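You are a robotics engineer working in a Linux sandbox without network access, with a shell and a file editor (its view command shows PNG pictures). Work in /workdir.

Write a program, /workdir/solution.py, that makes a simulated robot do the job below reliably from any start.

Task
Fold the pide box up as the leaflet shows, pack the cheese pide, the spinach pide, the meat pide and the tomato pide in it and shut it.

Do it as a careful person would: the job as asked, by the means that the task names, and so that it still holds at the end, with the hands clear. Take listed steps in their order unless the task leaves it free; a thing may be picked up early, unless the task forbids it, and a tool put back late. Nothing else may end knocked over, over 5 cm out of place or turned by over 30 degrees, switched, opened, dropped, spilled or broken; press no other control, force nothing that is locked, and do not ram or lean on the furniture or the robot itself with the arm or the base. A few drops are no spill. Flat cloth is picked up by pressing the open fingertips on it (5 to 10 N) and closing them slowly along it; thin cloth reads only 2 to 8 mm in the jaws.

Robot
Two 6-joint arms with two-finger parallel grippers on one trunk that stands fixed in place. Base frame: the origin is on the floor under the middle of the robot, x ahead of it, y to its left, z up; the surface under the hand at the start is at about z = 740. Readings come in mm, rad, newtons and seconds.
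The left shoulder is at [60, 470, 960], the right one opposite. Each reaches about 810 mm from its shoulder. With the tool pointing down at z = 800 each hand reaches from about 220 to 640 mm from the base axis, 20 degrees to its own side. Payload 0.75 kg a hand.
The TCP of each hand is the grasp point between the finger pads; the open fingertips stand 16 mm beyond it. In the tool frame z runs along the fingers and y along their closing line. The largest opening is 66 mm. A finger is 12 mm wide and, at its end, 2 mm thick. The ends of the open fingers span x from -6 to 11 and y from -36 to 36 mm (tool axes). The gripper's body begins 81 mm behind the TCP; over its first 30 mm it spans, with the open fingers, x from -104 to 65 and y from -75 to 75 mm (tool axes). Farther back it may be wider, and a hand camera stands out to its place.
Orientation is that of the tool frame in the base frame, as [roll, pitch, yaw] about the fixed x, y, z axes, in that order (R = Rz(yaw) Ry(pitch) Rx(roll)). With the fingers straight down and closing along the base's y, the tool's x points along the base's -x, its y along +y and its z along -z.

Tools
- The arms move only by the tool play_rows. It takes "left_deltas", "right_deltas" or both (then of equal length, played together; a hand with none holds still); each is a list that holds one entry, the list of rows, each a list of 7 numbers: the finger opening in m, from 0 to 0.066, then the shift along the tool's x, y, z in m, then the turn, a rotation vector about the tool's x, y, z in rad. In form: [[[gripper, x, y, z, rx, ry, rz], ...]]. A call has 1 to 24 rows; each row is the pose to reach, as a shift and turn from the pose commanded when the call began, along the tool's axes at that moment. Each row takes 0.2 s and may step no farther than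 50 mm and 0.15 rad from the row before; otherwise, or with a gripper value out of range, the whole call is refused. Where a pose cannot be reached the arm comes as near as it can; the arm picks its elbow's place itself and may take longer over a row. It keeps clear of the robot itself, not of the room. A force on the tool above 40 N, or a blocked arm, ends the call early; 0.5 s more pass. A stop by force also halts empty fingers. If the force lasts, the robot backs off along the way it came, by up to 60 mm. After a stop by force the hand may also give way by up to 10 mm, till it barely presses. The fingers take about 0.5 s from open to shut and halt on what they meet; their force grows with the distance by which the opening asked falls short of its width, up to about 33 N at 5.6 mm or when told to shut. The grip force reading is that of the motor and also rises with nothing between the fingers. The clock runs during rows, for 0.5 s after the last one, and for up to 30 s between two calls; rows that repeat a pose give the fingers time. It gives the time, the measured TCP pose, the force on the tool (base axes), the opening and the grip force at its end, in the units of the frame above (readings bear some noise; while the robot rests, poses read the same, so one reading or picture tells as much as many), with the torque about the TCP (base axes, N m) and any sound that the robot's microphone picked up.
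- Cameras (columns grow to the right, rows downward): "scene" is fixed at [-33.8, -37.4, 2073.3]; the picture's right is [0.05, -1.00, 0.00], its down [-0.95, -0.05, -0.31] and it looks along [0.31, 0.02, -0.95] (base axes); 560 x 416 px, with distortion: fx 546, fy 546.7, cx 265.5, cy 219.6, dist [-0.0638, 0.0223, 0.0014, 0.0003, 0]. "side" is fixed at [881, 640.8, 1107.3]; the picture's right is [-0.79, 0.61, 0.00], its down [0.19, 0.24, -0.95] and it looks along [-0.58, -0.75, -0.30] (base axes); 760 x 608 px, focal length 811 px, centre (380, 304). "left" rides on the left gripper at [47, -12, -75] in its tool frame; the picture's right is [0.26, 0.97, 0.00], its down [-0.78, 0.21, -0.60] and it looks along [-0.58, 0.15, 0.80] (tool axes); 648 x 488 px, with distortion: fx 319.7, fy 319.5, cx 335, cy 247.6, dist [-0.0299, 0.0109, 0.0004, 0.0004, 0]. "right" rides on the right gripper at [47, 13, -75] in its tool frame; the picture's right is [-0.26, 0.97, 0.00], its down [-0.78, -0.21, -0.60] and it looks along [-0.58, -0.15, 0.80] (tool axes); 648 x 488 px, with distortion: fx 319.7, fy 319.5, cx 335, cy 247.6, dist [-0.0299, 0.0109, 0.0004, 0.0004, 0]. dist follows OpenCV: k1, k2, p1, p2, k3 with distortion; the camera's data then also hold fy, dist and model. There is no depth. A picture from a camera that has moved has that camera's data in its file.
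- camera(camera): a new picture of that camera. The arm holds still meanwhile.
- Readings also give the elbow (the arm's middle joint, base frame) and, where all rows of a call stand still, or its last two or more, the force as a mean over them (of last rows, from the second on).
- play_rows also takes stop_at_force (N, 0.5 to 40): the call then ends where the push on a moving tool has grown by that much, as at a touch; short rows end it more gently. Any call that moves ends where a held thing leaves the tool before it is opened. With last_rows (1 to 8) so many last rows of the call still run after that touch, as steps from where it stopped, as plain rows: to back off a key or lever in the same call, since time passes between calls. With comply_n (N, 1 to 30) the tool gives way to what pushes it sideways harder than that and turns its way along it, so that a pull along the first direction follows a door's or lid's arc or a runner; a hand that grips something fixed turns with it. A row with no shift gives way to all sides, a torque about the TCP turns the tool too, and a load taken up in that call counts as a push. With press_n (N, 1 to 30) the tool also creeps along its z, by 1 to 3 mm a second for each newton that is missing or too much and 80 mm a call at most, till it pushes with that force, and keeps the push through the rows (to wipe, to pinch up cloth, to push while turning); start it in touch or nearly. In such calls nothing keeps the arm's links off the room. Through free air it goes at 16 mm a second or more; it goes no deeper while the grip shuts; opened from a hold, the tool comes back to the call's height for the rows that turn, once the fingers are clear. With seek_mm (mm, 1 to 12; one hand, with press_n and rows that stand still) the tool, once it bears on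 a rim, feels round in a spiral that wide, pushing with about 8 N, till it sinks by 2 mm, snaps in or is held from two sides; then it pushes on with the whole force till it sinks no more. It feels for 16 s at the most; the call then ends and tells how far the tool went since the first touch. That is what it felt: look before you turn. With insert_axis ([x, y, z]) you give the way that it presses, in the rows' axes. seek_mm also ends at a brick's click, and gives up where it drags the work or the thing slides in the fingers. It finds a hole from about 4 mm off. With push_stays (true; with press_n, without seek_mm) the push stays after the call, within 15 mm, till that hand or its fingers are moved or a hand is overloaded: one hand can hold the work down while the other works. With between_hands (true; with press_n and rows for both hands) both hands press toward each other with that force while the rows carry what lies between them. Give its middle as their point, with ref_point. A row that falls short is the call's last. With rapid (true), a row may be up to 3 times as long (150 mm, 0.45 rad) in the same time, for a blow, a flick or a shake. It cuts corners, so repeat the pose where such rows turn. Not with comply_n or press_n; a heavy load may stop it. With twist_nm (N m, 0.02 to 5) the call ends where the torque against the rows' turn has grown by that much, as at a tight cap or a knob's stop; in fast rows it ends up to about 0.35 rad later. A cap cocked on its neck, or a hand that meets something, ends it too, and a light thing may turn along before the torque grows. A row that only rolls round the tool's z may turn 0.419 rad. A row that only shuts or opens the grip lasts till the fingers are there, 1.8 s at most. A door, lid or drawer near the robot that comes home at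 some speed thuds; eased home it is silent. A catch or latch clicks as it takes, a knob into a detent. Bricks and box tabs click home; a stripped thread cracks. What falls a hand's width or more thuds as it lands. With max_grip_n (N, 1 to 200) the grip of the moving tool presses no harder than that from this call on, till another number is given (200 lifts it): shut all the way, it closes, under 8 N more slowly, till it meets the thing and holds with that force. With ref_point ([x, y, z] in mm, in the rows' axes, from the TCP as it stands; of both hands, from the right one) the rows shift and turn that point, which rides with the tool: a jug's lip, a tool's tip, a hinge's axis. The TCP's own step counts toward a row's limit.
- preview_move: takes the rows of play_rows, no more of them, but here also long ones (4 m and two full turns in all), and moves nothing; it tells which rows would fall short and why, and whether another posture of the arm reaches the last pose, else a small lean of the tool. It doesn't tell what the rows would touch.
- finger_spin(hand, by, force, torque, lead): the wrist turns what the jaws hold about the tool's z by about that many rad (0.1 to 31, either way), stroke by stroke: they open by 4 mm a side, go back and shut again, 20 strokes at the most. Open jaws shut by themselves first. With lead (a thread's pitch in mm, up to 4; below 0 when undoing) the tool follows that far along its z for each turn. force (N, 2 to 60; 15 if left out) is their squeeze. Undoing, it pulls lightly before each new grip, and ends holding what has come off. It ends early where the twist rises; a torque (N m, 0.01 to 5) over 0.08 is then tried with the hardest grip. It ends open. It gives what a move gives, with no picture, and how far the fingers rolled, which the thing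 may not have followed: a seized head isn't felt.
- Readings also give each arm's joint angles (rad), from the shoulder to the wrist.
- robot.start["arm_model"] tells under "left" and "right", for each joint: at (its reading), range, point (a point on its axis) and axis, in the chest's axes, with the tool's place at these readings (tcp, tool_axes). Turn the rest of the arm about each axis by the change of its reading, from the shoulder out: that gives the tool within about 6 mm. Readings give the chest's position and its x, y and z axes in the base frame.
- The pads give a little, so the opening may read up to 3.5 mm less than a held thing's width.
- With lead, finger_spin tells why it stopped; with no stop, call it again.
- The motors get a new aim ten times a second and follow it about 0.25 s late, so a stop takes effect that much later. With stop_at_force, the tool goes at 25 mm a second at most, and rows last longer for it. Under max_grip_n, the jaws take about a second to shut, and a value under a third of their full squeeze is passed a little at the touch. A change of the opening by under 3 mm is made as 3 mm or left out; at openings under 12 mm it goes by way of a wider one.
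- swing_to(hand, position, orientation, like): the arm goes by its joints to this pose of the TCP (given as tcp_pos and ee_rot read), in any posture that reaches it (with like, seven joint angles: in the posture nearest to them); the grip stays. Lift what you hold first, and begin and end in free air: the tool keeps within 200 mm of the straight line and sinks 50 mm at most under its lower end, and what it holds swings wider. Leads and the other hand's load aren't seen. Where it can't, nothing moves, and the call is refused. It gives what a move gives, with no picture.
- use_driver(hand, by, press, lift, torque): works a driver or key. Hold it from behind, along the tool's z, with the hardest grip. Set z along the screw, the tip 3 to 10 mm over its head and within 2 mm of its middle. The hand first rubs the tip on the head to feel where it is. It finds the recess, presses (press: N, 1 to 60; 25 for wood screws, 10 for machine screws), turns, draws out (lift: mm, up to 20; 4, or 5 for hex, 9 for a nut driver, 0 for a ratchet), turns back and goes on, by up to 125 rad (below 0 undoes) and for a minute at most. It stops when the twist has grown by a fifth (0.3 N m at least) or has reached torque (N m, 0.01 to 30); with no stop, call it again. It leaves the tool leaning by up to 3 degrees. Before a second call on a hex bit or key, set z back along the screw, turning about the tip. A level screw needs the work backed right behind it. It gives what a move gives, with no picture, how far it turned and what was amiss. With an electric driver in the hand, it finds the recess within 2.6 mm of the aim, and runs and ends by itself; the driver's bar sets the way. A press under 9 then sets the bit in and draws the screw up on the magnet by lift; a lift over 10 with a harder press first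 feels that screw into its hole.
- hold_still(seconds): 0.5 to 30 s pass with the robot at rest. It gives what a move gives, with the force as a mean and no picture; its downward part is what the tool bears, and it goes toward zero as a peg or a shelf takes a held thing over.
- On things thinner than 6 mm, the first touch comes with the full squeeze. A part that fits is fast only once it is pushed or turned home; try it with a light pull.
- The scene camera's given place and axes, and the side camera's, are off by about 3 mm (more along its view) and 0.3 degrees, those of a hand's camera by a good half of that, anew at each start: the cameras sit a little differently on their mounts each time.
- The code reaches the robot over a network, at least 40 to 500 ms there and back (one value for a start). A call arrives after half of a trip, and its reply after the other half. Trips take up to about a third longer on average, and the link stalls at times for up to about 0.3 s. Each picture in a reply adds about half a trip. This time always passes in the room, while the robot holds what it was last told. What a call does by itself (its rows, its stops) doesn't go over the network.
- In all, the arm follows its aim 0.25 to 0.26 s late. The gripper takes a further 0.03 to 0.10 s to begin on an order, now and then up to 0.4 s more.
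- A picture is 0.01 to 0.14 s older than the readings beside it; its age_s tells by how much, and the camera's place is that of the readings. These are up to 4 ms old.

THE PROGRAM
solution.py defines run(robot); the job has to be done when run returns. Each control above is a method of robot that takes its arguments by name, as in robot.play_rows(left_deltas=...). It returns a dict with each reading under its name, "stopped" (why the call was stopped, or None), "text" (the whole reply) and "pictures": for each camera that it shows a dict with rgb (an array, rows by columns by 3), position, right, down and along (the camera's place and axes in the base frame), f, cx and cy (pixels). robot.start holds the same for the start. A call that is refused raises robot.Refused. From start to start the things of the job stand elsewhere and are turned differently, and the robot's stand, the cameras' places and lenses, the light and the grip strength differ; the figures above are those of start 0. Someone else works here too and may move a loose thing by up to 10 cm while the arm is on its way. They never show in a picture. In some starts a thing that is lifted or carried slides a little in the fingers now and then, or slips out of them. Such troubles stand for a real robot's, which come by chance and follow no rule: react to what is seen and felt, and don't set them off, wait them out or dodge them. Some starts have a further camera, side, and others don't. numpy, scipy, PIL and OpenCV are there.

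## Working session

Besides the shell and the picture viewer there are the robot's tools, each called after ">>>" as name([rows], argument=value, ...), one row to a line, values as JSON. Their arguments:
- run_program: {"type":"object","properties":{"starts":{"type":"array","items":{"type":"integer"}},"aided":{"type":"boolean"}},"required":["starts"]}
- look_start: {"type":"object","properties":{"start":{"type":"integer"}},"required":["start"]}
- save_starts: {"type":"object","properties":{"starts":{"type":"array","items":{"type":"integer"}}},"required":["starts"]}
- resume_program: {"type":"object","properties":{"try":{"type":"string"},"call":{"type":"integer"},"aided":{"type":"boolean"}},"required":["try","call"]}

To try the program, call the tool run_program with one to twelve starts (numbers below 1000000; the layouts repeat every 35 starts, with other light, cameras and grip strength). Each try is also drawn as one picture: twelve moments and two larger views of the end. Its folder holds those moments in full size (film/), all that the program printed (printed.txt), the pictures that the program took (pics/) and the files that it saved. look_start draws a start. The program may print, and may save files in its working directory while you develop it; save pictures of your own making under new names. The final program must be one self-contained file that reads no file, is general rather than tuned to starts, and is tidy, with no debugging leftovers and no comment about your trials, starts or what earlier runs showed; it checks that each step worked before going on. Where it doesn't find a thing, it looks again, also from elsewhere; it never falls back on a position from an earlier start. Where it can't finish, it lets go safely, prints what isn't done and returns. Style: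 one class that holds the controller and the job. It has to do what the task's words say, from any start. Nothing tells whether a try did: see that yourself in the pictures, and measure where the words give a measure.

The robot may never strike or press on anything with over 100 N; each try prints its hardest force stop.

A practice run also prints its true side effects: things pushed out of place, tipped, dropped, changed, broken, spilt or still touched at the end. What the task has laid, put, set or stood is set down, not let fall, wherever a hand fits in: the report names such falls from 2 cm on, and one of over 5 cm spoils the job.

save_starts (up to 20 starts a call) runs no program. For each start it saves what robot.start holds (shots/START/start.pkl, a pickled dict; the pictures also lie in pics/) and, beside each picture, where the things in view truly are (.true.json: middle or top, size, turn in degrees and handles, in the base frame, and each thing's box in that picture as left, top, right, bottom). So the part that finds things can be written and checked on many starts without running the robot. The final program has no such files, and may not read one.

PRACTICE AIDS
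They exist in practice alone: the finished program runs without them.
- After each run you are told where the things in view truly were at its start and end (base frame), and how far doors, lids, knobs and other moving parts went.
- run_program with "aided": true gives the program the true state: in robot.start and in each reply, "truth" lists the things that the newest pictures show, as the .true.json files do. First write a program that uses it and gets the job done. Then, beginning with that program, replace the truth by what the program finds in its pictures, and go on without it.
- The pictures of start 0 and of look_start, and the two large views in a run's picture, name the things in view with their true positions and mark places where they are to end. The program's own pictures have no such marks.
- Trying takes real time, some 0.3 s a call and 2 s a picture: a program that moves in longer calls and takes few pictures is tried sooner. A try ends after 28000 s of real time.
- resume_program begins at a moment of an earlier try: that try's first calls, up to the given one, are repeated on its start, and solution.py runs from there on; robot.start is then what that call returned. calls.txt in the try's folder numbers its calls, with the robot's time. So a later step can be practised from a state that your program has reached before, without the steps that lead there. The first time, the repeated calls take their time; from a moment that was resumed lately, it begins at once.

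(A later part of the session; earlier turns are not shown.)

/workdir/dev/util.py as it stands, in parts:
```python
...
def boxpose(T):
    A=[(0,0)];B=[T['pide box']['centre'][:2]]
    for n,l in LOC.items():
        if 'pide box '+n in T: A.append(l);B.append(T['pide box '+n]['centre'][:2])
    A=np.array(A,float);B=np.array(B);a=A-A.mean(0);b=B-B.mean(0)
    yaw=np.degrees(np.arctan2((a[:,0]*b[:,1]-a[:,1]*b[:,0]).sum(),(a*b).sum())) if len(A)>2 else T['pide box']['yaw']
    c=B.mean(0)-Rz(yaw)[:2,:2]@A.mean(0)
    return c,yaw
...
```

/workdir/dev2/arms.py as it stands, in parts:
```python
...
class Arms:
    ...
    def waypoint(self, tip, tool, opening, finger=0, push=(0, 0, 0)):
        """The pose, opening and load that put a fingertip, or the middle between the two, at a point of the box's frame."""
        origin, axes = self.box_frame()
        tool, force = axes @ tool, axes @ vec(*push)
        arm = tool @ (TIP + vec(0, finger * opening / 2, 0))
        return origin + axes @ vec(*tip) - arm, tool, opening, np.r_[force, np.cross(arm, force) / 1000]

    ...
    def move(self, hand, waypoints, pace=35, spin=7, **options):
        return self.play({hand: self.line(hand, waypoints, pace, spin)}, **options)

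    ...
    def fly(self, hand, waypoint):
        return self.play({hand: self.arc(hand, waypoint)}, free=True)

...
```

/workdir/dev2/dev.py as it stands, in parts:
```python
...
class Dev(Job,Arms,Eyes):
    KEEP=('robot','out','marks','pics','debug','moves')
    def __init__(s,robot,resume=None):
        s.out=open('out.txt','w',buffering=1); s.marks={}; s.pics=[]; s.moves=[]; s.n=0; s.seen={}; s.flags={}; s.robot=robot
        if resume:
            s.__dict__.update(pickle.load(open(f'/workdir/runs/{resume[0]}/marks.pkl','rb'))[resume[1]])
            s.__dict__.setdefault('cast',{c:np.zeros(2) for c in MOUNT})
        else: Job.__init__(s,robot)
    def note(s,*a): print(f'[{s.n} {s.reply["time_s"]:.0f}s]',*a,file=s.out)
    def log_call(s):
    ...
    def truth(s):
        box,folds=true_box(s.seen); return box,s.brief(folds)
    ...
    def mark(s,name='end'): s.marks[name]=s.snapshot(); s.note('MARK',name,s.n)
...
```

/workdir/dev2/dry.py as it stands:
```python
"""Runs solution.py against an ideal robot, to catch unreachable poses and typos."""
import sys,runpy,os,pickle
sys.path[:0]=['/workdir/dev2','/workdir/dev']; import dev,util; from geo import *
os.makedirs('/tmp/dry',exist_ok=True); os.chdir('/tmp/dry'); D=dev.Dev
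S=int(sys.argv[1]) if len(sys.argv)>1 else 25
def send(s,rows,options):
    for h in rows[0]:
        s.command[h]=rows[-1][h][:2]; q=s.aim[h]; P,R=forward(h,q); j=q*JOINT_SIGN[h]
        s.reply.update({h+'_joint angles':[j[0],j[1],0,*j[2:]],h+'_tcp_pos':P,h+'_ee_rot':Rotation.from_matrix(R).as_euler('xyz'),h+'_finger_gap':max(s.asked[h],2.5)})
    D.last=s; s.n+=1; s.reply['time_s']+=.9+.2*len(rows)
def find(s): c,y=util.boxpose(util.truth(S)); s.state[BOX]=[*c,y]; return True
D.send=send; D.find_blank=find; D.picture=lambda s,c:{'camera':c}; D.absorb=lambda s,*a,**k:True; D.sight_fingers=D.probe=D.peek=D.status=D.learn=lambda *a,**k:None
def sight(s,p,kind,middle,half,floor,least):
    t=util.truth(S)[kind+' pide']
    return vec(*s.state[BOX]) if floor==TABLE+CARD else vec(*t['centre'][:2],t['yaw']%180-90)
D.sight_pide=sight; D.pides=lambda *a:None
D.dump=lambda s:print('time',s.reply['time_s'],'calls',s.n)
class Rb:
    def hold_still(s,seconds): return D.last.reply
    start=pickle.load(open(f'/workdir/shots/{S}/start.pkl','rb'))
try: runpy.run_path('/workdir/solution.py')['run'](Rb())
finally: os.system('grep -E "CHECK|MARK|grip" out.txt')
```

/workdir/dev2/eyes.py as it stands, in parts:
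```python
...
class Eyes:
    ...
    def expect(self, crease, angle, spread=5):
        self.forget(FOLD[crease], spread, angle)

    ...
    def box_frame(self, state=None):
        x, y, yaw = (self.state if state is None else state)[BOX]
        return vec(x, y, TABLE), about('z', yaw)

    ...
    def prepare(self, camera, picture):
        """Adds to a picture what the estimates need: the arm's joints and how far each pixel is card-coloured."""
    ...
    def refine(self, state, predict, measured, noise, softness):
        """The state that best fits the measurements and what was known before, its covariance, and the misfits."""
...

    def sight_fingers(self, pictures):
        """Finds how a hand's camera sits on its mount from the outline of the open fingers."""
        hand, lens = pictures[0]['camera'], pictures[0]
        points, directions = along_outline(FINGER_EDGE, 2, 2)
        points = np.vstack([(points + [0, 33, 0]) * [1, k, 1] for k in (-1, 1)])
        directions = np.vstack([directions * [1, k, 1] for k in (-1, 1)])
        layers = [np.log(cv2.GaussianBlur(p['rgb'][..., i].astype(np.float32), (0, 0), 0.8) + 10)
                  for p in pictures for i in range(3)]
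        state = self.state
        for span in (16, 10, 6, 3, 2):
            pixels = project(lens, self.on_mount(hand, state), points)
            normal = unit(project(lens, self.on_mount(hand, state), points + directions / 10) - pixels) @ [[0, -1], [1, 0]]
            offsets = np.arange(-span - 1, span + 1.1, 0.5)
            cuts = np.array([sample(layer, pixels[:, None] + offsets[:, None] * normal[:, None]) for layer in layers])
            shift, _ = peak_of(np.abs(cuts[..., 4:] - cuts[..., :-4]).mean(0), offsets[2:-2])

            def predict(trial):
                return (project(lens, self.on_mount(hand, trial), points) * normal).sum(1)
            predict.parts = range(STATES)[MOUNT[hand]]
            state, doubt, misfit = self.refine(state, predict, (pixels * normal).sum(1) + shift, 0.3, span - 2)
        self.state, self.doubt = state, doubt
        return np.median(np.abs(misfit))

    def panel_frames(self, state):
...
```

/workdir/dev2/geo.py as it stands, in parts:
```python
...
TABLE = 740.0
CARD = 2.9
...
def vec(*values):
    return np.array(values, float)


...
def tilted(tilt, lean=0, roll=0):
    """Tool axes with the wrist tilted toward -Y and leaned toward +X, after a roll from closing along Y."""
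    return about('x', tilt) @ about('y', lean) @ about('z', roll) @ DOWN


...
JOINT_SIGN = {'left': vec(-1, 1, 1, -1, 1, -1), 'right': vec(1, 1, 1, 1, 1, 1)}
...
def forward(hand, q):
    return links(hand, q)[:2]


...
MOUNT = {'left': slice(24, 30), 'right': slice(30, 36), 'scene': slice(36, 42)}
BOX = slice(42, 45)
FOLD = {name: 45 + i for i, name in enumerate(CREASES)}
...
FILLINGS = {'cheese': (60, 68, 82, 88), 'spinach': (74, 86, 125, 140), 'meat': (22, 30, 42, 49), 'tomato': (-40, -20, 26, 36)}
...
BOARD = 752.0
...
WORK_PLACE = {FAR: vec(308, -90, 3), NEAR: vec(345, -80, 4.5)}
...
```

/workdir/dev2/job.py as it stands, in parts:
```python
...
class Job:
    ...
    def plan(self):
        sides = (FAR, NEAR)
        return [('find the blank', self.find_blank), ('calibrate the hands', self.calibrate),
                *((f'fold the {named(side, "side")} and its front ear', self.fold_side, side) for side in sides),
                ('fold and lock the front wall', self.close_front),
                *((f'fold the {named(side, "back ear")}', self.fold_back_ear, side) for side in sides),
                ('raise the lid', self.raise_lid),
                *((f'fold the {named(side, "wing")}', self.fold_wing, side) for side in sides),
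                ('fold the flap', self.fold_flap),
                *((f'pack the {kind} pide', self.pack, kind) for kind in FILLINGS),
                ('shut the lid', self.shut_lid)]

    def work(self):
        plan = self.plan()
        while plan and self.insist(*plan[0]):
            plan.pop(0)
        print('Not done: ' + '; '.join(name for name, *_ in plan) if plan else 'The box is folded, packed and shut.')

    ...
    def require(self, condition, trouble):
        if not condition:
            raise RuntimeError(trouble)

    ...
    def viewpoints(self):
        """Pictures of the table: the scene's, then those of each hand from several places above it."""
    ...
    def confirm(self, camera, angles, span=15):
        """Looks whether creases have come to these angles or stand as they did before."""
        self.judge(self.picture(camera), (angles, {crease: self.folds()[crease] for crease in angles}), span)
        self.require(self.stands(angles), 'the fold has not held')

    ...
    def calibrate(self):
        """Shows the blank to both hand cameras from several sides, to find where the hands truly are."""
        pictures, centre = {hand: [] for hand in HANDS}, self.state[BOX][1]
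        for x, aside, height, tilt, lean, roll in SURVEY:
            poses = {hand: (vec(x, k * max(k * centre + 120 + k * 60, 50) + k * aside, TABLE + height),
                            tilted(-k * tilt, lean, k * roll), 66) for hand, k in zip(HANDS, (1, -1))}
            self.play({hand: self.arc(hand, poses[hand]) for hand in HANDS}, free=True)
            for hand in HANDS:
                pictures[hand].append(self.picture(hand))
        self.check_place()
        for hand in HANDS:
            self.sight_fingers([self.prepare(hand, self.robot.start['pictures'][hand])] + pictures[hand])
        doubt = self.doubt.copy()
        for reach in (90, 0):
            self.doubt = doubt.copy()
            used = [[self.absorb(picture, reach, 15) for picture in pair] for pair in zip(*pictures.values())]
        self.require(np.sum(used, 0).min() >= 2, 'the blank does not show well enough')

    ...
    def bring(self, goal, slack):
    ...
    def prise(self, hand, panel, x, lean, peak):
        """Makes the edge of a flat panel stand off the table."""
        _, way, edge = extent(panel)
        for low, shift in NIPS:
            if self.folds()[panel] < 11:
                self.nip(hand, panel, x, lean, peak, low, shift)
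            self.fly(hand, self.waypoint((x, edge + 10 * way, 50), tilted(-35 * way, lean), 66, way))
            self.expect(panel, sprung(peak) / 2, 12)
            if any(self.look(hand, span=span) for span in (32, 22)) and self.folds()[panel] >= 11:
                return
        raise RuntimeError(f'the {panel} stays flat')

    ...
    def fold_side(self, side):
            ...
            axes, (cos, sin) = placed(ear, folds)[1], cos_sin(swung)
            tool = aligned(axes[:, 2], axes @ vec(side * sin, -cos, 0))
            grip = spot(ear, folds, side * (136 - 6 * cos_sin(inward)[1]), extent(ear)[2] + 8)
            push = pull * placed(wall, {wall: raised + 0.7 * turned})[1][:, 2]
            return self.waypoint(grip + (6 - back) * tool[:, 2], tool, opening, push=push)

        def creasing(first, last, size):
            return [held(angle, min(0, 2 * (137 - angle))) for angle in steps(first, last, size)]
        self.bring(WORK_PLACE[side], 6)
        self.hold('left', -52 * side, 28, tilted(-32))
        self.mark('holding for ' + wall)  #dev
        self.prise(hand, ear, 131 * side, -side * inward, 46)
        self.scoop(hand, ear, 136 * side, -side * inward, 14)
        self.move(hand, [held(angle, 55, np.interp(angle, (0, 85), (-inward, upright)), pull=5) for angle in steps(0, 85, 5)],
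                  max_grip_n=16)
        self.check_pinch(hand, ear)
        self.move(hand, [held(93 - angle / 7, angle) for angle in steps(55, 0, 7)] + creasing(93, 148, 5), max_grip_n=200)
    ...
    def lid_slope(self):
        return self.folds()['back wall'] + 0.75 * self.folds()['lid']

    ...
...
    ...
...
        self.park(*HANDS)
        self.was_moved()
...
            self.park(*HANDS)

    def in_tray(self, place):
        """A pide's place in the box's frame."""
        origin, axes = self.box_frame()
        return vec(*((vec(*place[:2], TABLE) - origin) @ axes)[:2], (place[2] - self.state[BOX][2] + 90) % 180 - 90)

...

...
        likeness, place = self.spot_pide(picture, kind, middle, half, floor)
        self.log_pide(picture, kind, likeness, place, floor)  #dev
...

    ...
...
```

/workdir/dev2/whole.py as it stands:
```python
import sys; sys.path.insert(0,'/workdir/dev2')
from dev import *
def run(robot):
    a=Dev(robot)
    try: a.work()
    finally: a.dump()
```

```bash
            tool = about('y', -side * np.interp(angle, (10, 55), (20, 0))) @ aligned(-placed(ear, folds)[1][:, 2], UP)
            return self.waypoint(spot(ear, folds, 138 * side, 121) - height * tool[:, 2], tool, opening)
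        if self.stands({ear: 95}):
            return
        if self.holding != 'wall':
            self.drag(REAR_WORK_PLACE)
        self.fly(hand, held(first, 66, 90))
        self.look(hand, 20, 15)
        self.move(hand, [held(first, 40, 35), held(first, 40)], 20, free=True)
        self.move(hand, [held(angle, 13) for angle in steps(first - 8, 56, 8)] + [held(56)], spin=8.3, rest=1)
        self.check_pinch(hand, ear)
        self.move(hand, [held(angle) for angle in steps(56, 160, 8)], spin=8.3, rest=3)
        self.check_pinch(hand, ear)
        self.move(hand, [held(angle) for angle in steps(160, 88, 8)] + [held(88, 16, height) for height in (0, 0, 60)], spin=8.3)
        self.loosen(2, 1)
        self.lift(hand, 40, 66)
        self.confirm(hand, {ear: 86})

    def raise_lid(self):
        """Lifts the lid by its flap till the back wall stands against the ears, and lets it sink back."""
        hand, depth = 'left', 24
        self.creasing = ('back wall',)

        def behind(angle, back=0):
            tool = tilted(np.interp(angle, (37, 62), (-35, -10)))
            tip = spot('flap', {'back wall': angle, 'flap': 18}, 0, extent('flap')[2] - depth, -CARD / 2)
            return self.waypoint(tip - back * tool[:, 2], tool, 50, 1)
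        if self.folds()['back wall'] > 28:
            return
        self.fly(hand, self.waypoint((0, 300, 130), tilted(-15), 66))
        self.hold_base()
        self.prise(hand, 'flap', 0, 0, 50)
        self.mark('prised flap')  #dev
        self.scoop(hand, 'flap', 0, 0, depth, pinch=False)
        self.peek()  #dev
        self.move(hand, [behind(angle) for angle in steps(37, 98, 5)], 20)
        self.wait(10)
        self.status(hand, 1, 'lid up'); self.peek()  #dev
        self.move(hand, [behind(angle) for angle in steps(98, 36, 5)] + [behind(36, 60)], 20)
        self.expect('lid', 0, 4)
        self.lift(hand, 20, 66)
        self.confirm('scene', {'back wall': 41}, 10)
        self.look(hand, span=22)

    def lid_slope(self):
        return self.folds()['back wall'] + 0.75 * self.folds()['lid']

    def leave_lid(self, hand, angles):
        """Draws the hand away from a part of the lid and looks whether that has stayed folded."""
        self.expect('back wall', self.folds()['back wall'], 6)
        self.expect('lid', self.folds()['lid'], 3)
        self.loosen(2, 1)
        self.lift(hand, 30, 66)
        self.confirm(hand, angles, 22)

    def fold_wing(self, side):
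        """Takes a wing of the open lid by its front corner and turns it in."""
        hand, wing = 'left', named(side, 'wing')
        self.creasing, lid, slope = (wing,), self.folds()['lid'], self.lid_slope()

        def folds(raised, turned=0):
            flex = lid + np.clip((raised - slope) / 5, 0, 6)
            return {'back wall': raised - 0.75 * flex, 'lid': flex, wing: turned}

        def held(raised, turned, swung, opening=0, back=0):
            axes, (cos, sin) = placed(wing, folds(raised, turned))[1], cos_sin(swung)
            tool = aligned(-side * axes[:, 2], axes @ vec(side * sin, cos, 0))
            return self.waypoint(spot(wing, folds(raised, turned), 135 * side, 266) + (6 - back) * tool[:, 2], tool, opening)

        def under(raised, opening, back=0):
            tool = self.box_frame()[1].T @ held(64, 0, -10)[1]
            edge = spot(wing, folds(raised), 135 * side, 280, -CARD / 2)
            return self.waypoint(edge + (20 - back) * tool[:, 2], tool, opening, side)
        if self.stands({wing: 95}):
            return
        self.hold_base()
        self.fly(hand, under(slope - 5, 66, 75))
        self.look(hand)
        slope = self.lid_slope()
        self.move(hand, [under(slope - 5, 66)], 20, free=True)
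        self.move(hand, [under(raised, np.interp(raised, (slope, 64), (50, 16))) for raised in steps(slope - 5, 64, 5)]
                  + [held(64, 0, -10)] * 2, 20, rest=2, max_grip_n=16)
        self.check_pinch(hand, wing)
        self.move(hand, [held(64 - turned / 15, turned, np.interp(turned, (0, 136), (-10, 55))) for turned in steps(0, 136, 8)],
                  spin=8.3)
        self.move(hand, [held(55, turned, 55) for turned in steps(136, 156, 6)], max_grip_n=200)
        self.wait(10)
        self.check_pinch(hand, wing)
        self.move(hand, [held(np.interp(turned, (88, 156), (slope + 4, 55)), turned, 55) for turned in steps(156, 88, 8)]
                  + [held(slope + 4, 88, 55, 18, back) for back in (0, 0, 60)], 25, 8.3)
        self.leave_lid(hand, {wing: 85})

    def fold_flap(self):
        """Pinches the flap of the open lid and creases it."""
        hand, lid, slope = 'left', self.folds()['lid'], self.lid_slope()
        self.creasing = ('flap',)

        def held(raised, turned, opening=0, back=0):
            folds, tool = {'back wall': raised - 0.75 * lid, 'lid': lid, 'flap': turned}, tilted(raised + lid / 4 + turned - 90)
            return self.waypoint(spot('flap', folds, 0, extent('flap')[2] - 19) - back * tool[:, 2], tool, opening)
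        self.hold_base()
        self.expect('flap', self.folds()['flap'], 12)
        self.fly(hand, held(slope, 18, 66, 75))
        self.look(hand, span=22)
        slope = self.lid_slope()
        self.move(hand, [held(slope, 18, 66)], 20, free=True)
        self.move(hand, [held(slope, 18)], rest=1)
        self.check_pinch(hand, 'flap')
        self.move(hand, [held(slope + t * (28 - slope), 18 + 92 * t) for t in steps(0, 1, 0.08)], rest=2)
        self.check_pinch(hand, 'flap')
        self.move(hand, [held(28 + t * (slope - 28), 110 - 55 * t) for t in steps(0, 1, 0.15)]
                  + [held(slope, 55, 30, back) for back in (0, 0, 50)])
        self.leave_lid(hand, {'flap': 58})
        self.lift('right', 90, 66)
        self.holding = None
        self.look('right')

    def shut_lid(self):
        self.creasing = ('back wall', 'lid')
        self.clear_view()
        if not self.stands(SHUT):
            self.require(all(self.lies_in_tray(self.find_pide(kind)[0]) for kind in FILLINGS if self.lid_slope() < 60),
                         'a pide is out of the tray')
            self.tuck_in()
        self.press_shut()
        self.park(*HANDS)
        self.loosen(4, 2)
        for crease in ('flap', 'near wing', 'far wing'):
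            self.expect(crease, 90, 2)
        self.judge(self.picture('scene'), (SHUT, {'back wall': 50, 'lid': 43}, {'back wall': 70, 'lid': 65}), 7)
        self.require(self.stands(SHUT), 'it has sprung open')

    def tuck_in(self):
        """Pushes the lid over from behind and tucks its flap in behind the front wall."""
        lid, finger = self.folds()['lid'], tilted(55)
        slope = self.folds()['back wall'] + lid

        def folds(angle, flap=0):
            wall = min(89, angle - lid - np.clip((angle - slope) / 5, 0, 9))
            return {'back wall': wall, 'lid': angle - wall, 'flap': flap}

        def behind(angle, back=0):
            reach = np.interp(angle, (66, 88, 98, 112, 135), (147, 110, 70, 52, 48))
            tip = spot('lid', folds(angle), 0, extent('lid')[0] + reach, -CARD / 2)
            tool = tilted(np.interp(angle, (88, 112, 150), (-60, -48, -30)))
            push = placed('lid', folds(angle))[1][:, 2] * np.interp(angle - slope, (0, 50), (0, 200)) / reach
            return self.waypoint(tip - back * tool[:, 2], tool, np.interp(angle, (130, 158, 170), (60, 53, 55)), -1,
                                 push - vec(0, np.interp(angle, (90, 110), (0, 2)), 0))

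        def tucking(angle, flap, off=0):
            normal = placed('flap', folds(angle, flap))[1][:, 2]
            return self.waypoint(spot('flap', folds(angle, flap), 0, extent('flap')[0] + 24, -CARD / 2 - off), finger, 0,
                                 push=normal * np.interp(flap, (55, 105), (0, 7)) * (off == 0))
        self.fly('right', self.waypoint((0, -110, 100), finger, 0))
        self.check_place()
        self.move('right', [self.waypoint((0, -82, 64), finger, 0)], 20, free=True)
        self.move('right', [self.waypoint((0, -82, 52), finger, 0, push=-14 * UP)], 4)
        self.status('right', 0, 'on wall')  #dev
        position, *others = behind(slope - 8, 45)
        self.fly('left', (position + 70 * UP, *others))
        self.move('left', [behind(slope - 8, 45), behind(slope - 8)], 25, free=True)
        self.move('left', [behind(angle) for angle in steps(slope - 8, 158, 4)], 15, rest=2)
        self.status('left', -1, 'lid down'); self.peek()  #dev
        self.mark('lid down')  #dev
        self.move('right', [self.waypoint((0, y, z), finger, 0) for y, z in ((-82, 54), (-95, 60), (-125, 66), (-125, 112))]
                  + [tucking(158, 52, 10)], 20)
        self.move('right', [tucking(158, flap) for flap in steps(46, 110, 6)], 8)
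        self.status('right', 0, 'flap pushed'); self.peek()  #dev
        angles = steps(158, 171, 1.5)
        self.play({'left': self.line('left', [behind(angle) for angle in angles]),
                   'right': self.line('right', [tucking(angle, np.interp(angle, (165, 171), (110, 100))) for angle in angles])})
        self.status('right', 0, 'flap in'); self.status('left', -1, 'flap in'); self.peek()  #dev
        self.move('right', [self.waypoint((0, y, z), finger, 0) for y, z in ((-100, 66), (-100, 100))], 20)

    def press_shut(self):
        """Presses the lid down till it is flush with the front wall, on which the other finger comes to bear."""
        def spanning(height, force=0):
            return self.waypoint((0, -81, height), tilted(8), 20, -1, -force * UP)
        self.move('right', [spanning(100)], 20, free=True)
        self.move('right', [spanning(78), spanning(56, 4), spanning(52, 28)], 5)
        self.lift('left', 60, 66)
        self.wait(8)
        self.status('right', -1, 'pressed'); self.peek()  #dev
        self.require(self.fingertip('right', -1)[2] < 58, 'it does not go down')
        self.lift('right', 70, 66)

    # The pides. Their places are x, y and the turn of their length away from y.

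    def clear_view(self):
        """Parks the hands, and brings the tray back if it has been moved far."""
        self.park(*HANDS)
        self.was_moved()
        if apart(REAR_WORK_PLACE, self.state[BOX]) > 35:
            self.bring(REAR_WORK_PLACE, 0)
            self.park(*HANDS)

    def in_tray(self, place):
        """A pide's place in the box's frame."""
        origin, axes = self.box_frame()
        return vec(*((vec(*place[:2], TABLE) - origin) @ axes)[:2], (place[2] - self.state[BOX][2] + 90) % 180 - 90)

    def lies_in_tray(self, place):
        return (np.abs(self.in_tray(place) - (0, 4, 0)) < (92, 23, 20)).all()

    def sight_pide(self, picture, kind, middle, half, floor):
        likeness, place = self.spot_pide(picture, kind, middle, half, floor)
        self.log_pide(picture, kind, likeness, place, floor)  #dev
        return place if likeness > 0.28 else None

    def floor_at(self, picture, place):
        """The height of what a pide lies on: the tray, the bare table or the board."""
        if (np.abs(self.in_tray(place)[:2]) < (112, 87)).all():
            return TABLE + CARD
        cos, sin = cos_sin(np.arange(0, 360, 6))
        ring = vec(*place[:2], BOARD) + np.c_[31 * cos, 72 * sin, 0 * cos] @ about('z', place[2]).T
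        bare = sample(self.cardness(picture), project(picture, self.view(picture), ring)) < -0.5
        self.note('   bare', bare.mean())  #dev
        return TABLE if bare.mean() > 0.68 else BOARD

    def find_pide(self, kind):
        """A pide's place and the height of what it lies on."""
        for picture in self.viewpoints():
            place = self.sight_pide(picture, kind, (500, 0), (280, 500), BOARD)
            if place is not None:
                floor = self.floor_at(picture, place)
                return self.spot_pide(picture, kind, place, (20, 20), floor)[1], floor
        raise RuntimeError('it is not in sight')

    def grip_for(self, place, floor):
        """The hand that reaches a pide most squarely, its axes and fingertips' place in the pide's frame, and their tilt."""
        axes, cramped = about('z', place[2]), np.interp(self.in_tray(place)[0], (185, 215), (-10, 0))
        for effort in np.linspace(0, 2, 21):
            tilt, skew, incline = (np.interp(effort, (0, 1, 2), angles)
                                   for angles in ((20, 34, 36), (0, 0, 26), (cramped, cramped, 17)))
            tip = vec(0, 0, 2.5 + 5 * cos_sin(tilt)[1] + 24 * abs(cos_sin(incline)[1]))
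            tools = {hand: about('z', -k * skew) @ about('y', -incline) @ tilted(k * tilt, 0, 90 * k) for hand, k in SIGN.items()}
            spans = {hand: np.linalg.norm(vec(*place[:2], floor) + tip - axes @ tool @ (TIP + WRIST * UP) - SHOULDER[hand])
                     for hand, tool in tools.items()}
            hand = min(spans, key=spans.get)
            if spans[hand] < REACH:
                break
        self.note('   grip', hand, tilt, skew, incline, spans[hand])  #dev
        return hand, tools[hand], tip, tilt

    def pick(self, kind, place, floor):
        """Takes a pide gently across its middle and lifts it."""
        hand, tool, tip, tilt = self.grip_for(place, floor)

        def over(height, opening, back=0, aside=0):
            axes = about('z', place[2])
            return (vec(*place[:2], floor + height) + axes @ (tip - tool @ (TIP + vec(-aside, 0, back))), axes @ tool,
                    opening, NO_LOAD)
        self.fly(hand, over(30, 66, 110, 20))
        for back in (70, 25, 6):
            place = self.sight_pide(self.picture(hand), kind, place, (18, 18), floor) if place is not None else None
            self.require(place is not None, 'it is not where it was seen')
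            self.settle(hand, over(0, 66, back, back / 4 * (back > 6)), 35 if back > 6 else 15, back == 6)
        self.move(hand, [over(0, 58)], 5)
        self.status(hand, 0, 'at pide')  #dev
        self.move(hand, [over(0, 0)], rest=10, max_grip_n=4.5)
        self.status(hand, 0, 'has pide'); self.note(self.reply[hand + '_grasp_force'])  #dev
        self.require(self.opening(hand) > 15, 'it is not in the jaws')
        self.way_back = hand, over
        self.carry(hand, [over(15, 0), over(66, 0)], 12)
        self.status(hand, 0, 'lifted'); self.peek(hand); self.note(self.seen.get(kind + ' pide'))  #dev
        return hand, tool, tip, tilt

    def carry(self, hand, waypoints, pace):
        if not self.move(hand, waypoints, pace, carrying=True) or self.opening(hand) < 15:
            self.way_back = None
            raise RuntimeError('it has slipped out of the jaws')

    def set_down(self, hand, over):
        """Lowers the pide in a hand onto a place, given as the waypoints over it, and lets go."""
        self.carry(hand, [over(66, 0), over(27, 0)], 12)
        self.move(hand, [over(1, 0)], 5)
        self.status(hand, 0, 'set down'); self.pides()  #dev
        opening, self.way_back = self.opening(hand) + 9, None
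        self.move(hand, [over(1, opening, back) for back in (0, 0, 0, 35)] + [over(1, 66, 115)], 15, max_grip_n=200)

    def put(self, hand, tool, tip, tilt, x):
        """Carries the pide in a hand round the lid and sets it down in the tray."""
        tool, clear = about('x', -SIGN[hand] * (tilt - 20)) @ tool, 66 + 62 * cos_sin(tilt - 20)[1]

        def over(height, opening, back=0, x=x, y=4):
            return self.waypoint(vec(x, y, CARD + height) + tip - back * tool[:, 2], tool, opening)
        start = self.fingertip(hand)
        if start[0] > 112 or start[1] > 45:
            self.carry(hand, [over(clear, 0, 0, max(start[0] - 40, 175), start[1]), over(clear, 0, 0, 150, min(start[1], 45))], 25)
        self.carry(hand, [over(clear, 0)], 25)
        if self.was_moved():
            self.carry(hand, [over(clear + 15, 0)], 25)
            self.look(hand)
        self.set_down(hand, over)

    def nudge(self, place, x):
        """Slides a pide sideways along the tray's floor with two fingertips."""
        start, way = self.in_tray(place), np.sign(x - self.in_tray(place)[0])
        lead = way * (26 if way > 0 else 24)

        def beside(x, height, opening=50):
            return self.waypoint((x - lead, start[1], height), DOWN, opening)
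        clear = start[0] - way * (7 + 28 * abs(cos_sin(start[2])[1]))
        self.fly('right', beside(clear, 90))
        self.check_place()
        self.move('right', [beside(clear, CARD + 5)], 15, free=True)
        self.move('right', [beside(x, CARD + 5)], 6)
        self.status('right', 0, 'nudged')  #dev
        self.move('right', [beside(x - way * 5, CARD + 6), beside(x - way * 5, 110, 66)], 20, free=True)
        self.loosen(3, 1)

    def place_in_tray(self, hand, kind):
        picture = self.picture(hand)
        self.absorb(picture)
        place = self.sight_pide(picture, kind, self.state[BOX], (100, 60), TABLE + CARD)
        self.require(place is not None and self.lies_in_tray(place), 'it does not lie in the tray')
        return place

    def pack(self, kind):
        drop, slot = SLOTS[kind]
        self.clear_view()
        place, floor = self.find_pide(kind)
        if not self.lies_in_tray(place):
            hand, *grip = self.pick(kind, place, floor)
            self.put(hand, *grip, drop)
            place = self.place_in_tray(hand, kind)
        if abs(self.in_tray(place)[0] - slot) > 8:
            self.park('left')
            self.nudge(place, slot)
            self.require(abs(self.in_tray(self.place_in_tray('right', kind))[0] - slot) < 10, 'it has not slid to its place')
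EOF
python - <<'EOF'
import re
g=open('geo.py').read()
g=g.replace("import re\n","import re\nfrom contextlib import suppress\n")
g=g.replace("DOWN = np.diag([-1.0, 1.0, -1.0])\n","DOWN = np.diag([-1.0, 1.0, -1.0])\nNO_LOAD = np.zeros(6)\n")
g=g.replace("BOARD_NEAREST = 465\n","""ATTEMPTS = 4
BOARD_NEAREST = 465
WORK_MIDDLE = vec(330, -30, 8)
""")
g+="""NIPS = ((0.6, 0), (0.1, 0), (0.6, -2.5), (1.2, 2.5))
SLOTS = {'cheese': (30, 76), 'spinach': (-10, -76), 'meat': (-5, 33), 'tomato': (-21, -21)}
SHUT = {'back wall': 89, 'lid': 90}


def apart(place, other):
    return np.abs((place - other) * (1, 1, 3)).max()
"""
open('geo.py','w').write(g)
e=open('eyes.py').read()
e=e.replace("        self.state[BOX] = 330, -30, 0\n","")
e=e.replace("Gives state, covariance, and per panel the edges found and missed.","Gives state, covariance, and how many edge points were found and missed.")
e=e.replace("return state, doubt, np.bincount(panel[found], minlength=len(PANELS)), np.bincount(panel[missed], minlength=len(PANELS))","return state, doubt, found.sum(), missed.sum()")
open('eyes.py','w').write(e)
a=open('arms.py').read()
a=a.replace('''"""Plays the hands' paths together; free ones touch nothing. False if the robot broke off.

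        The robot also stops when card passes out from between the jaws; that matters only when carrying."""''','''"""Plays the hands' paths together; free ones touch nothing. False if what was being carried is lost.

        The robot also stops when card passes out from between the jaws; the paths then go on."""''')
a=a.replace('''                    self.aim[hand], self.load[hand] = self.joints(hand), np.zeros(6)
                return False''','''                    self.aim[hand], self.load[hand] = self.joints(hand), NO_LOAD
                self.require(carrying and 'left the tool' in stopped, stopped)
                return False''')
a=a.replace("            return stopped or 'out of reach'\n","        return stopped\n")
a=a.replace('''    def fly(self''','''    def wait_until(self, condition, seconds):
        for _ in range(seconds // 3):
            if not condition():
                self.wait(3)

    def fly(self''')
a=a.replace('''    def settle(self, hand, waypoint, pace=15):
        """Goes to a waypoint through free air, and once more if the hand is not quite there."""
        self.move(hand, [waypoint], pace, free=True)''','''    def settle(self, hand, waypoint):
        """Goes to a waypoint through free air, and once more if the hand is not quite there."""
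        self.move(hand, [waypoint], 15, free=True)''')
a=a.replace("waypoint[2], np.zeros(6))","waypoint[2], NO_LOAD)").replace("opening, np.zeros(6))","opening, NO_LOAD)")
open('arms.py','w').write(a)
j=open('job.py').read()
j=j.replace('''        for back in (70, 25, 6):
            place = self.sight_pide(self.picture(hand), kind, place, (18, 18), floor) if place is not None else None
            self.require(place is not None, 'it is not where it was seen')
            self.settle(hand, over(0, 66, back, back / 4 * (back > 6)), 35 if back > 6 else 15, back == 6)
''','''        for back in (70, 25, 0):
            place = self.sight_pide(self.picture(hand), kind, place, (18, 18), floor)
            self.require(place is not None, 'it is not where it was seen')
            if back:
                self.move(hand, [over(0, 66, back, back / 4)], free=True)
        self.settle(hand, over(0, 66, 6))
''')
open('job.py','w').write(j)
EOF
grep -n "np.zeros(6)" arms.py; python - <<'EOF'
import pickle
s=pickle.load(open('/workdir/shots/25/start.pkl','rb')); print([k for k in s if 'left' not in k and 'right' not in k])
EOF
```

```text
9:        self.load, self.trend, self.rubbing = ({hand: np.zeros(6) for hand in HANDS} for _ in range(3))
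71:        poses, self.trend[hand] = [], np.zeros(6)
['stopped', 'text', 'time_s', 'chest position', 'chest axes', 'pictures', 'arm_model']
```

```bash
cd /workdir/dev2; python - <<'EOF'
j=open('job.py').read()
def rep(a,b):
    global j
    assert j.count(a)==1,(j.count(a),a); j=j.replace(a,b)
rep("self.sight_fingers([self.prepare(hand, self.robot.start['pictures'][hand])] + pictures[hand])","self.sight_fingers(hand, pictures[hand] + [self.robot.start['pictures'][hand]])")
rep("self.bring(WORK_PLACE[side], 6)","self.bring(WORK_PLACE[side], 0)")
rep("            self.fly(hand, self.waypoint((x, edge + 10 * way, 50), tilted(-35 * way, lean), 66, way))","            self.move(hand, [self.waypoint((x, edge + 10 * way, 45), tilted(-35 * way, lean), 66, way)], free=True)")
rep("""        self.confirm('scene', {'back wall': 41}, 10)
        self.look(hand, span=22)
""","""        self.confirm(hand, {'back wall': 45}, 32)
        self.look('scene')
""")
rep("""            self.require(all(self.lies_in_tray(self.find_pide(kind)[0]) for kind in FILLINGS if self.lid_slope() < 60),
                         'a pide is out of the tray')
            self.tuck_in()
""","""            self.tuck_in()
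""")
rep("""        self.judge(self.picture('scene'), (SHUT, {'back wall': 50, 'lid': 43}, {'back wall': 70, 'lid': 65}), 7)""",
"""        self.judge(self.picture('scene'), (SHUT, SPRUNG_OPEN, {'back wall': 70, 'lid': 65}), 7)""")
rep("""        self.mark('lid down')  #dev
""","""        for crease, angle in SPRUNG_OPEN.items():
            self.expect(crease, angle, 8)
        self.mark('lid down')  #dev
""")
rep("""        if abs(self.in_tray(place)[0] - slot) > 8:
""","""        if slot != drop and abs(self.in_tray(place)[0] - slot) > 8:
""")
rep("""                *((f'pack the {kind} pide', self.pack, kind) for kind in FILLINGS),
""","""                *((f'pack the {kind} pide', self.pack, kind) for kind in FILLINGS),
                ('see all pides in the tray', self.count_pides),
""")
j+='''
    def count_pides(self):
        self.clear_view()
        missing = list(FILLINGS)
        for picture in self.viewpoints():
            missing = [kind for kind in missing
                       if self.sight_pide(picture, kind, self.state[BOX], (100, 40), TABLE + CARD) is None]
            if not missing:
                return
        raise RuntimeError('not there: ' + ', '.join(missing))
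'''
open('job.py','w').write(j)
e=open('eyes.py').read()
e=e.replace("def sight_fingers(self, pictures):","def sight_fingers(self, hand, pictures):").replace("        hand, lens = pictures[0]['camera'], pictures[0]\n","        lens = pictures[0]\n").replace("        return np.median(np.abs(misfit))\n","").replace("state, doubt, misfit = self.refine(state, predict, (pixels * normal).sum(1) + shift, 0.3","state, doubt, _ = self.refine(state, predict, (pixels * normal).sum(1) + shift, 0.3")
open('eyes.py','w').write(e)
g=open('geo.py').read()
g=g.replace("SHUT = {'back wall': 89, 'lid': 90}\n","SHUT, SPRUNG_OPEN = {'back wall': 89, 'lid': 90}, {'back wall': 50, 'lid': 43}\n")
open('geo.py','w').write(g)
d=open('dev.py').read()
d=d.replace("KEEP=('robot','out','marks','pics','debug','moves')","KEEP=('robot','out','marks','pics','debug','moves','way_back')")
d=d.replace("            s.__dict__.setdefault('cast',{c:np.zeros(2) for c in MOUNT})\n","            s.way_back=None; s.__dict__.setdefault('holding',None); s.__dict__.setdefault('creasing',())\n")
d+='''    def go(s,first,last=None):
        plan=s.plan(); names=[p[0] for p in plan]; i=[first in n for n in names].index(True); k=[last in n for n in names].index(True)+1 if last else None
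        s.plan=lambda:plan[i:k]; s.KEEP+=('plan',); s.work()
'''
open('dev.py','w').write(d)
open('dry.py','w').write('''"""Runs solution.py against an ideal robot, to catch unreachable poses and typos."""
import sys,runpy,os,pickle
sys.path[:0]=['/workdir/dev2','/workdir/dev']; import dev,util; from geo import *
os.makedirs('/tmp/dry',exist_ok=True); os.chdir('/tmp/dry'); D=dev.Dev
S=int(sys.argv[1]) if len(sys.argv)>1 else 25
def send(s,rows,options):
    for h in rows[0]:
        s.command[h]=rows[-1][h][:2]; q=s.aim[h]; P,R=forward(h,q); j=q*JOINT_SIGN[h]
        s.reply.update({h+'_joint angles':[j[0],j[1],0,*j[2:]],h+'_tcp_pos':P,h+'_ee_rot':Rotation.from_matrix(R).as_euler('xyz'),h+'_finger_gap':max(s.asked[h],36 if s.nowname.startswith('pack') else 8)})
    D.last=s; s.n+=1; s.reply['time_s']+=.9+.2*len(rows)
def find(s): c,y=util.boxpose(util.truth(S)); s.state[BOX]=[*c,y]; return True
D.send=send; D.find_blank=find; D.picture=lambda s,c:{'camera':c}; D.absorb=lambda s,*a,**k:True; D.sight_fingers=D.probe=D.peek=D.status=D.learn=D.was_moved=lambda *a,**k:None
def judge(s,p,g,span):
    for c,a in g[0].items(): s.expect(c,a)
D.judge=judge; ins=D.insist
def insist(s,name,*a): s.nowname=name; return ins(s,name,*a)
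D.insist=insist
def look(s,c,reach=0,span=10):
    for n,i in FOLD.items():
        if s.doubt[i,i]==144 and s.state[i]<15: s.expect(n,17)
    return True
D.look=look
def sight(s,p,kind,middle,half,floor):
    t=util.truth(S)[kind+' pide']
    if floor==TABLE+CARD:
        k=s.__dict__.setdefault('cnt',{}); k[kind]=k.get(kind,-1)+1; o,B=s.box_frame(); return vec(*(o+B[:,0]*SLOTS[kind][min(k[kind],1)])[:2],s.state[BOX][2])
    return vec(*t['centre'][:2],t['yaw']%180-90)
D.sight_pide=sight; D.spot_pide=lambda s,*a:(1,sight(s,*a)); D.floor_at=lambda *a:BOARD; D.pides=lambda *a:None
D.dump=lambda s:print('time',s.reply['time_s'],'calls',s.n)
class Rb:
    class Refused(Exception): pass
    def hold_still(s,seconds): D.last.reply['text']='click'; D.last.reply['time_s']+=seconds; return D.last.reply
    start=pickle.load(open(f'/workdir/shots/{S}/start.pkl','rb'))
try: runpy.run_path('/workdir/solution.py')['run'](Rb())
finally: os.system('grep -E "CHECK|SETB|grip" out.txt')
''')
EOF
cp whole.py ../solution.py; python dry.py 25 2>&1 | tail -40
```

```text
[89 226s]    CHECK left hands 10 line [26, 35, 382, 437]
[90 228s]    CHECK left hands 11 line [26, 35, 382, 438]
[91 230s]    CHECK right hands 12 line [26, 35, 382, 439]
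[93 235s]    CHECK right hands 12 line [26, 35, 382, 442]
[94 237s]    CHECK right hands 10 line [26, 35, 382, 443]
[96 245s]    CHECK left hands 12 line [26, 35, 382, 445]
[97 248s]    CHECK left hands 13 line [26, 35, 382, 452]
[110 282s]    CHECK left stand 9 line [26, 35, 470]
[164 443s]    grip right 20.0 0.0 0.0 539.1342488574109
[182 484s]    grip right 34.4 5.200000000000005 3.400000000000003 567.576410829605
[200 526s]    grip left 34.2 2.6000000000000023 1.7000000000000015 566.0124094739771
[218 569s]    grip left 20.0 0.0 0.0 550.4234157345458
The box is folded, packed and shut.
time 654.6999999999998 calls 249
```

>>> run_program(starts=[29], aided=true)

```text
start 29: the program ran to its end; ended at 558 s after 374 calls; force stops 0; side effects: none; picture: runs/062_start29/film.png
truly, at the start (base frame, mm): pide box middle [402.0, -2.0, 741.0], turned 18.0 degrees; cheese pide middle [594.0, 255.0, 763.0], turned -82.0 degrees; pide box inside top [401.0, 0.0, 743.0], turned 18.0 degrees; spinach pide middle [608.0, 102.0, 762.0], turned -87.0 degrees; meat pide middle [621.0, -52.0, 762.0], turned -83.0 degrees; tomato pide middle [635.0, -205.0, 763.0], turned -88.0 degrees; pide box inner wall middle [452.0, -159.0, 741.0], turned to -0.0 degrees (shut 90.0, open 0.0); pide box wall top middle [444.0, -134.0, 741.0], turned to -0.0 degrees (shut 90.0, open 0.0); pide box front wall middle [435.0, -108.0, 741.0], turned to -0.0 degrees (shut 90.0, open 0.0); pide box left front ear middle [307.0, -150.0, 741.0], turned to -0.0 degrees (shut 90.0, open 0.0); pide box right front ear middle [565.0, -68.0, 741.0], turned to -0.0 degrees (shut 90.0, open 0.0); pide box left side middle [273.0, -43.0, 741.0], turned to 0.0 degrees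 (shut 90.0, open 0.0); pide box lid middle [336.0, 204.0, 741.0], turned to 0.0 degrees (shut 90.0, open 0.0); pide box back wall middle [368.0, 104.0, 741.0], turned to -0.0 degrees (shut 90.0, open 0.0); pide box left lid wing middle [216.0, 169.0, 741.0], turned to 0.0 degrees (shut 90.0, open 0.0); pide box left back ear middle [239.0, 62.0, 741.0], turned to 0.0 degrees (shut 90.0, open 0.0)
truly, at the end (base frame, mm): pide box middle [342.0, -79.0, 741.0], turned 6.0 degrees; cheese pide middle [594.0, 255.0, 763.0], turned -82.0 degrees; pide box inside top [342.0, -78.0, 743.0], turned 6.0 degrees; spinach pide middle [608.0, 102.0, 762.0], turned -87.0 degrees; meat pide middle [621.0, -52.0, 762.0], turned -83.0 degrees; tomato pide middle [635.0, -205.0, 763.0], turned -88.0 degrees; pide box inner wall middle [360.0, -244.0, 742.0], turned to 0.0 degrees (shut 90.0, open 0.0); pide box left front ear middle [219.0, -202.0, 755.0], turned to 28.5 degrees (shut 90.0, open 0.0); pide box wall top middle [357.0, -217.0, 742.0], turned to 0.2 degrees (shut 90.0, open 0.0); pide box front wall middle [354.0, -190.0, 742.0], turned to 0.2 degrees (shut 90.0, open 0.0); pide box lid flap middle [308.0, 236.0, 742.0], turned to 0.2 degrees (shut 90.0, open 0.0); pide box right front ear middle [437.0, -158.0, 769.0], turned to 79.5 degrees (shut 90.0, open 0.0); pide box left side middle [207.0, -94.0, 742.0], turned to 0.0 degrees (shut 90.0, open 0.0); pide box lid middle [319.0, 136.0, 741.0], turned to -0.0 degrees (shut 90.0, open 0.0); pide box left lid wing middle [193.0, 125.0, 742.0], turned to 0.2 degrees (shut 90.0, open 0.0); mosaic lamp shade middle [470.0, 750.0, 799.0], turned -90.0 degrees
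truly, parts that move: pide box inner wall turns from 90 (shut) to 0 (open) degrees: -0 at the start, -0 to -0 on the way, 0 at the end; pide box wall top turns from 90 (shut) to 0 (open) degrees: -0 at the start, -0 to 0.2 on the way, 0.2 at the end; pide box front wall turns from 90 (shut) to 0 (open) degrees: -0 at the start, -0 to 0.3 on the way, 0.2 at the end; pide box left front ear turns from 90 (shut) to 0 (open) degrees: -0 at the start, -0 to 73.8 on the way, 28.5 at the end; pide box right front ear turns from 90 (shut) to 0 (open) degrees: -0 at the start, -22.3 to 153.8 on the way, 79.5 at the end; pide box left side turns from 90 (shut) to 0 (open) degrees: 0 at the start, -0.2 to 0.1 on the way, 0 at the end; pide box lid turns from 90 (shut) to 0 (open) degrees: 0 at the start, -0.1 to 0.1 on the way, -0 at the end; pide box back wall turns from 90 (shut) to 0 (open) degrees: -0 at the start, -0.1 to 0.1 on the way, -0 at the end
Could not fold the near side and its front ear: the near front ear stays flat
Could not fold the near side and its front ear: the near front ear stays flat
Could not fold the near side and its front ear: the near front ear stays flat
Could not fold the near side and its front ear: the near front ear stays flat
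Not done: fold the near side and its front ear; fold and lock the front wall; fold the far back ear; fold the near back ear; raise the lid; fold the far wing; fold the near wing; fold the flap; pack the cheese pide; pack the spinach pide; pack the meat pide; pack the tomato pide; see all pides in the tray; shut the lid
```

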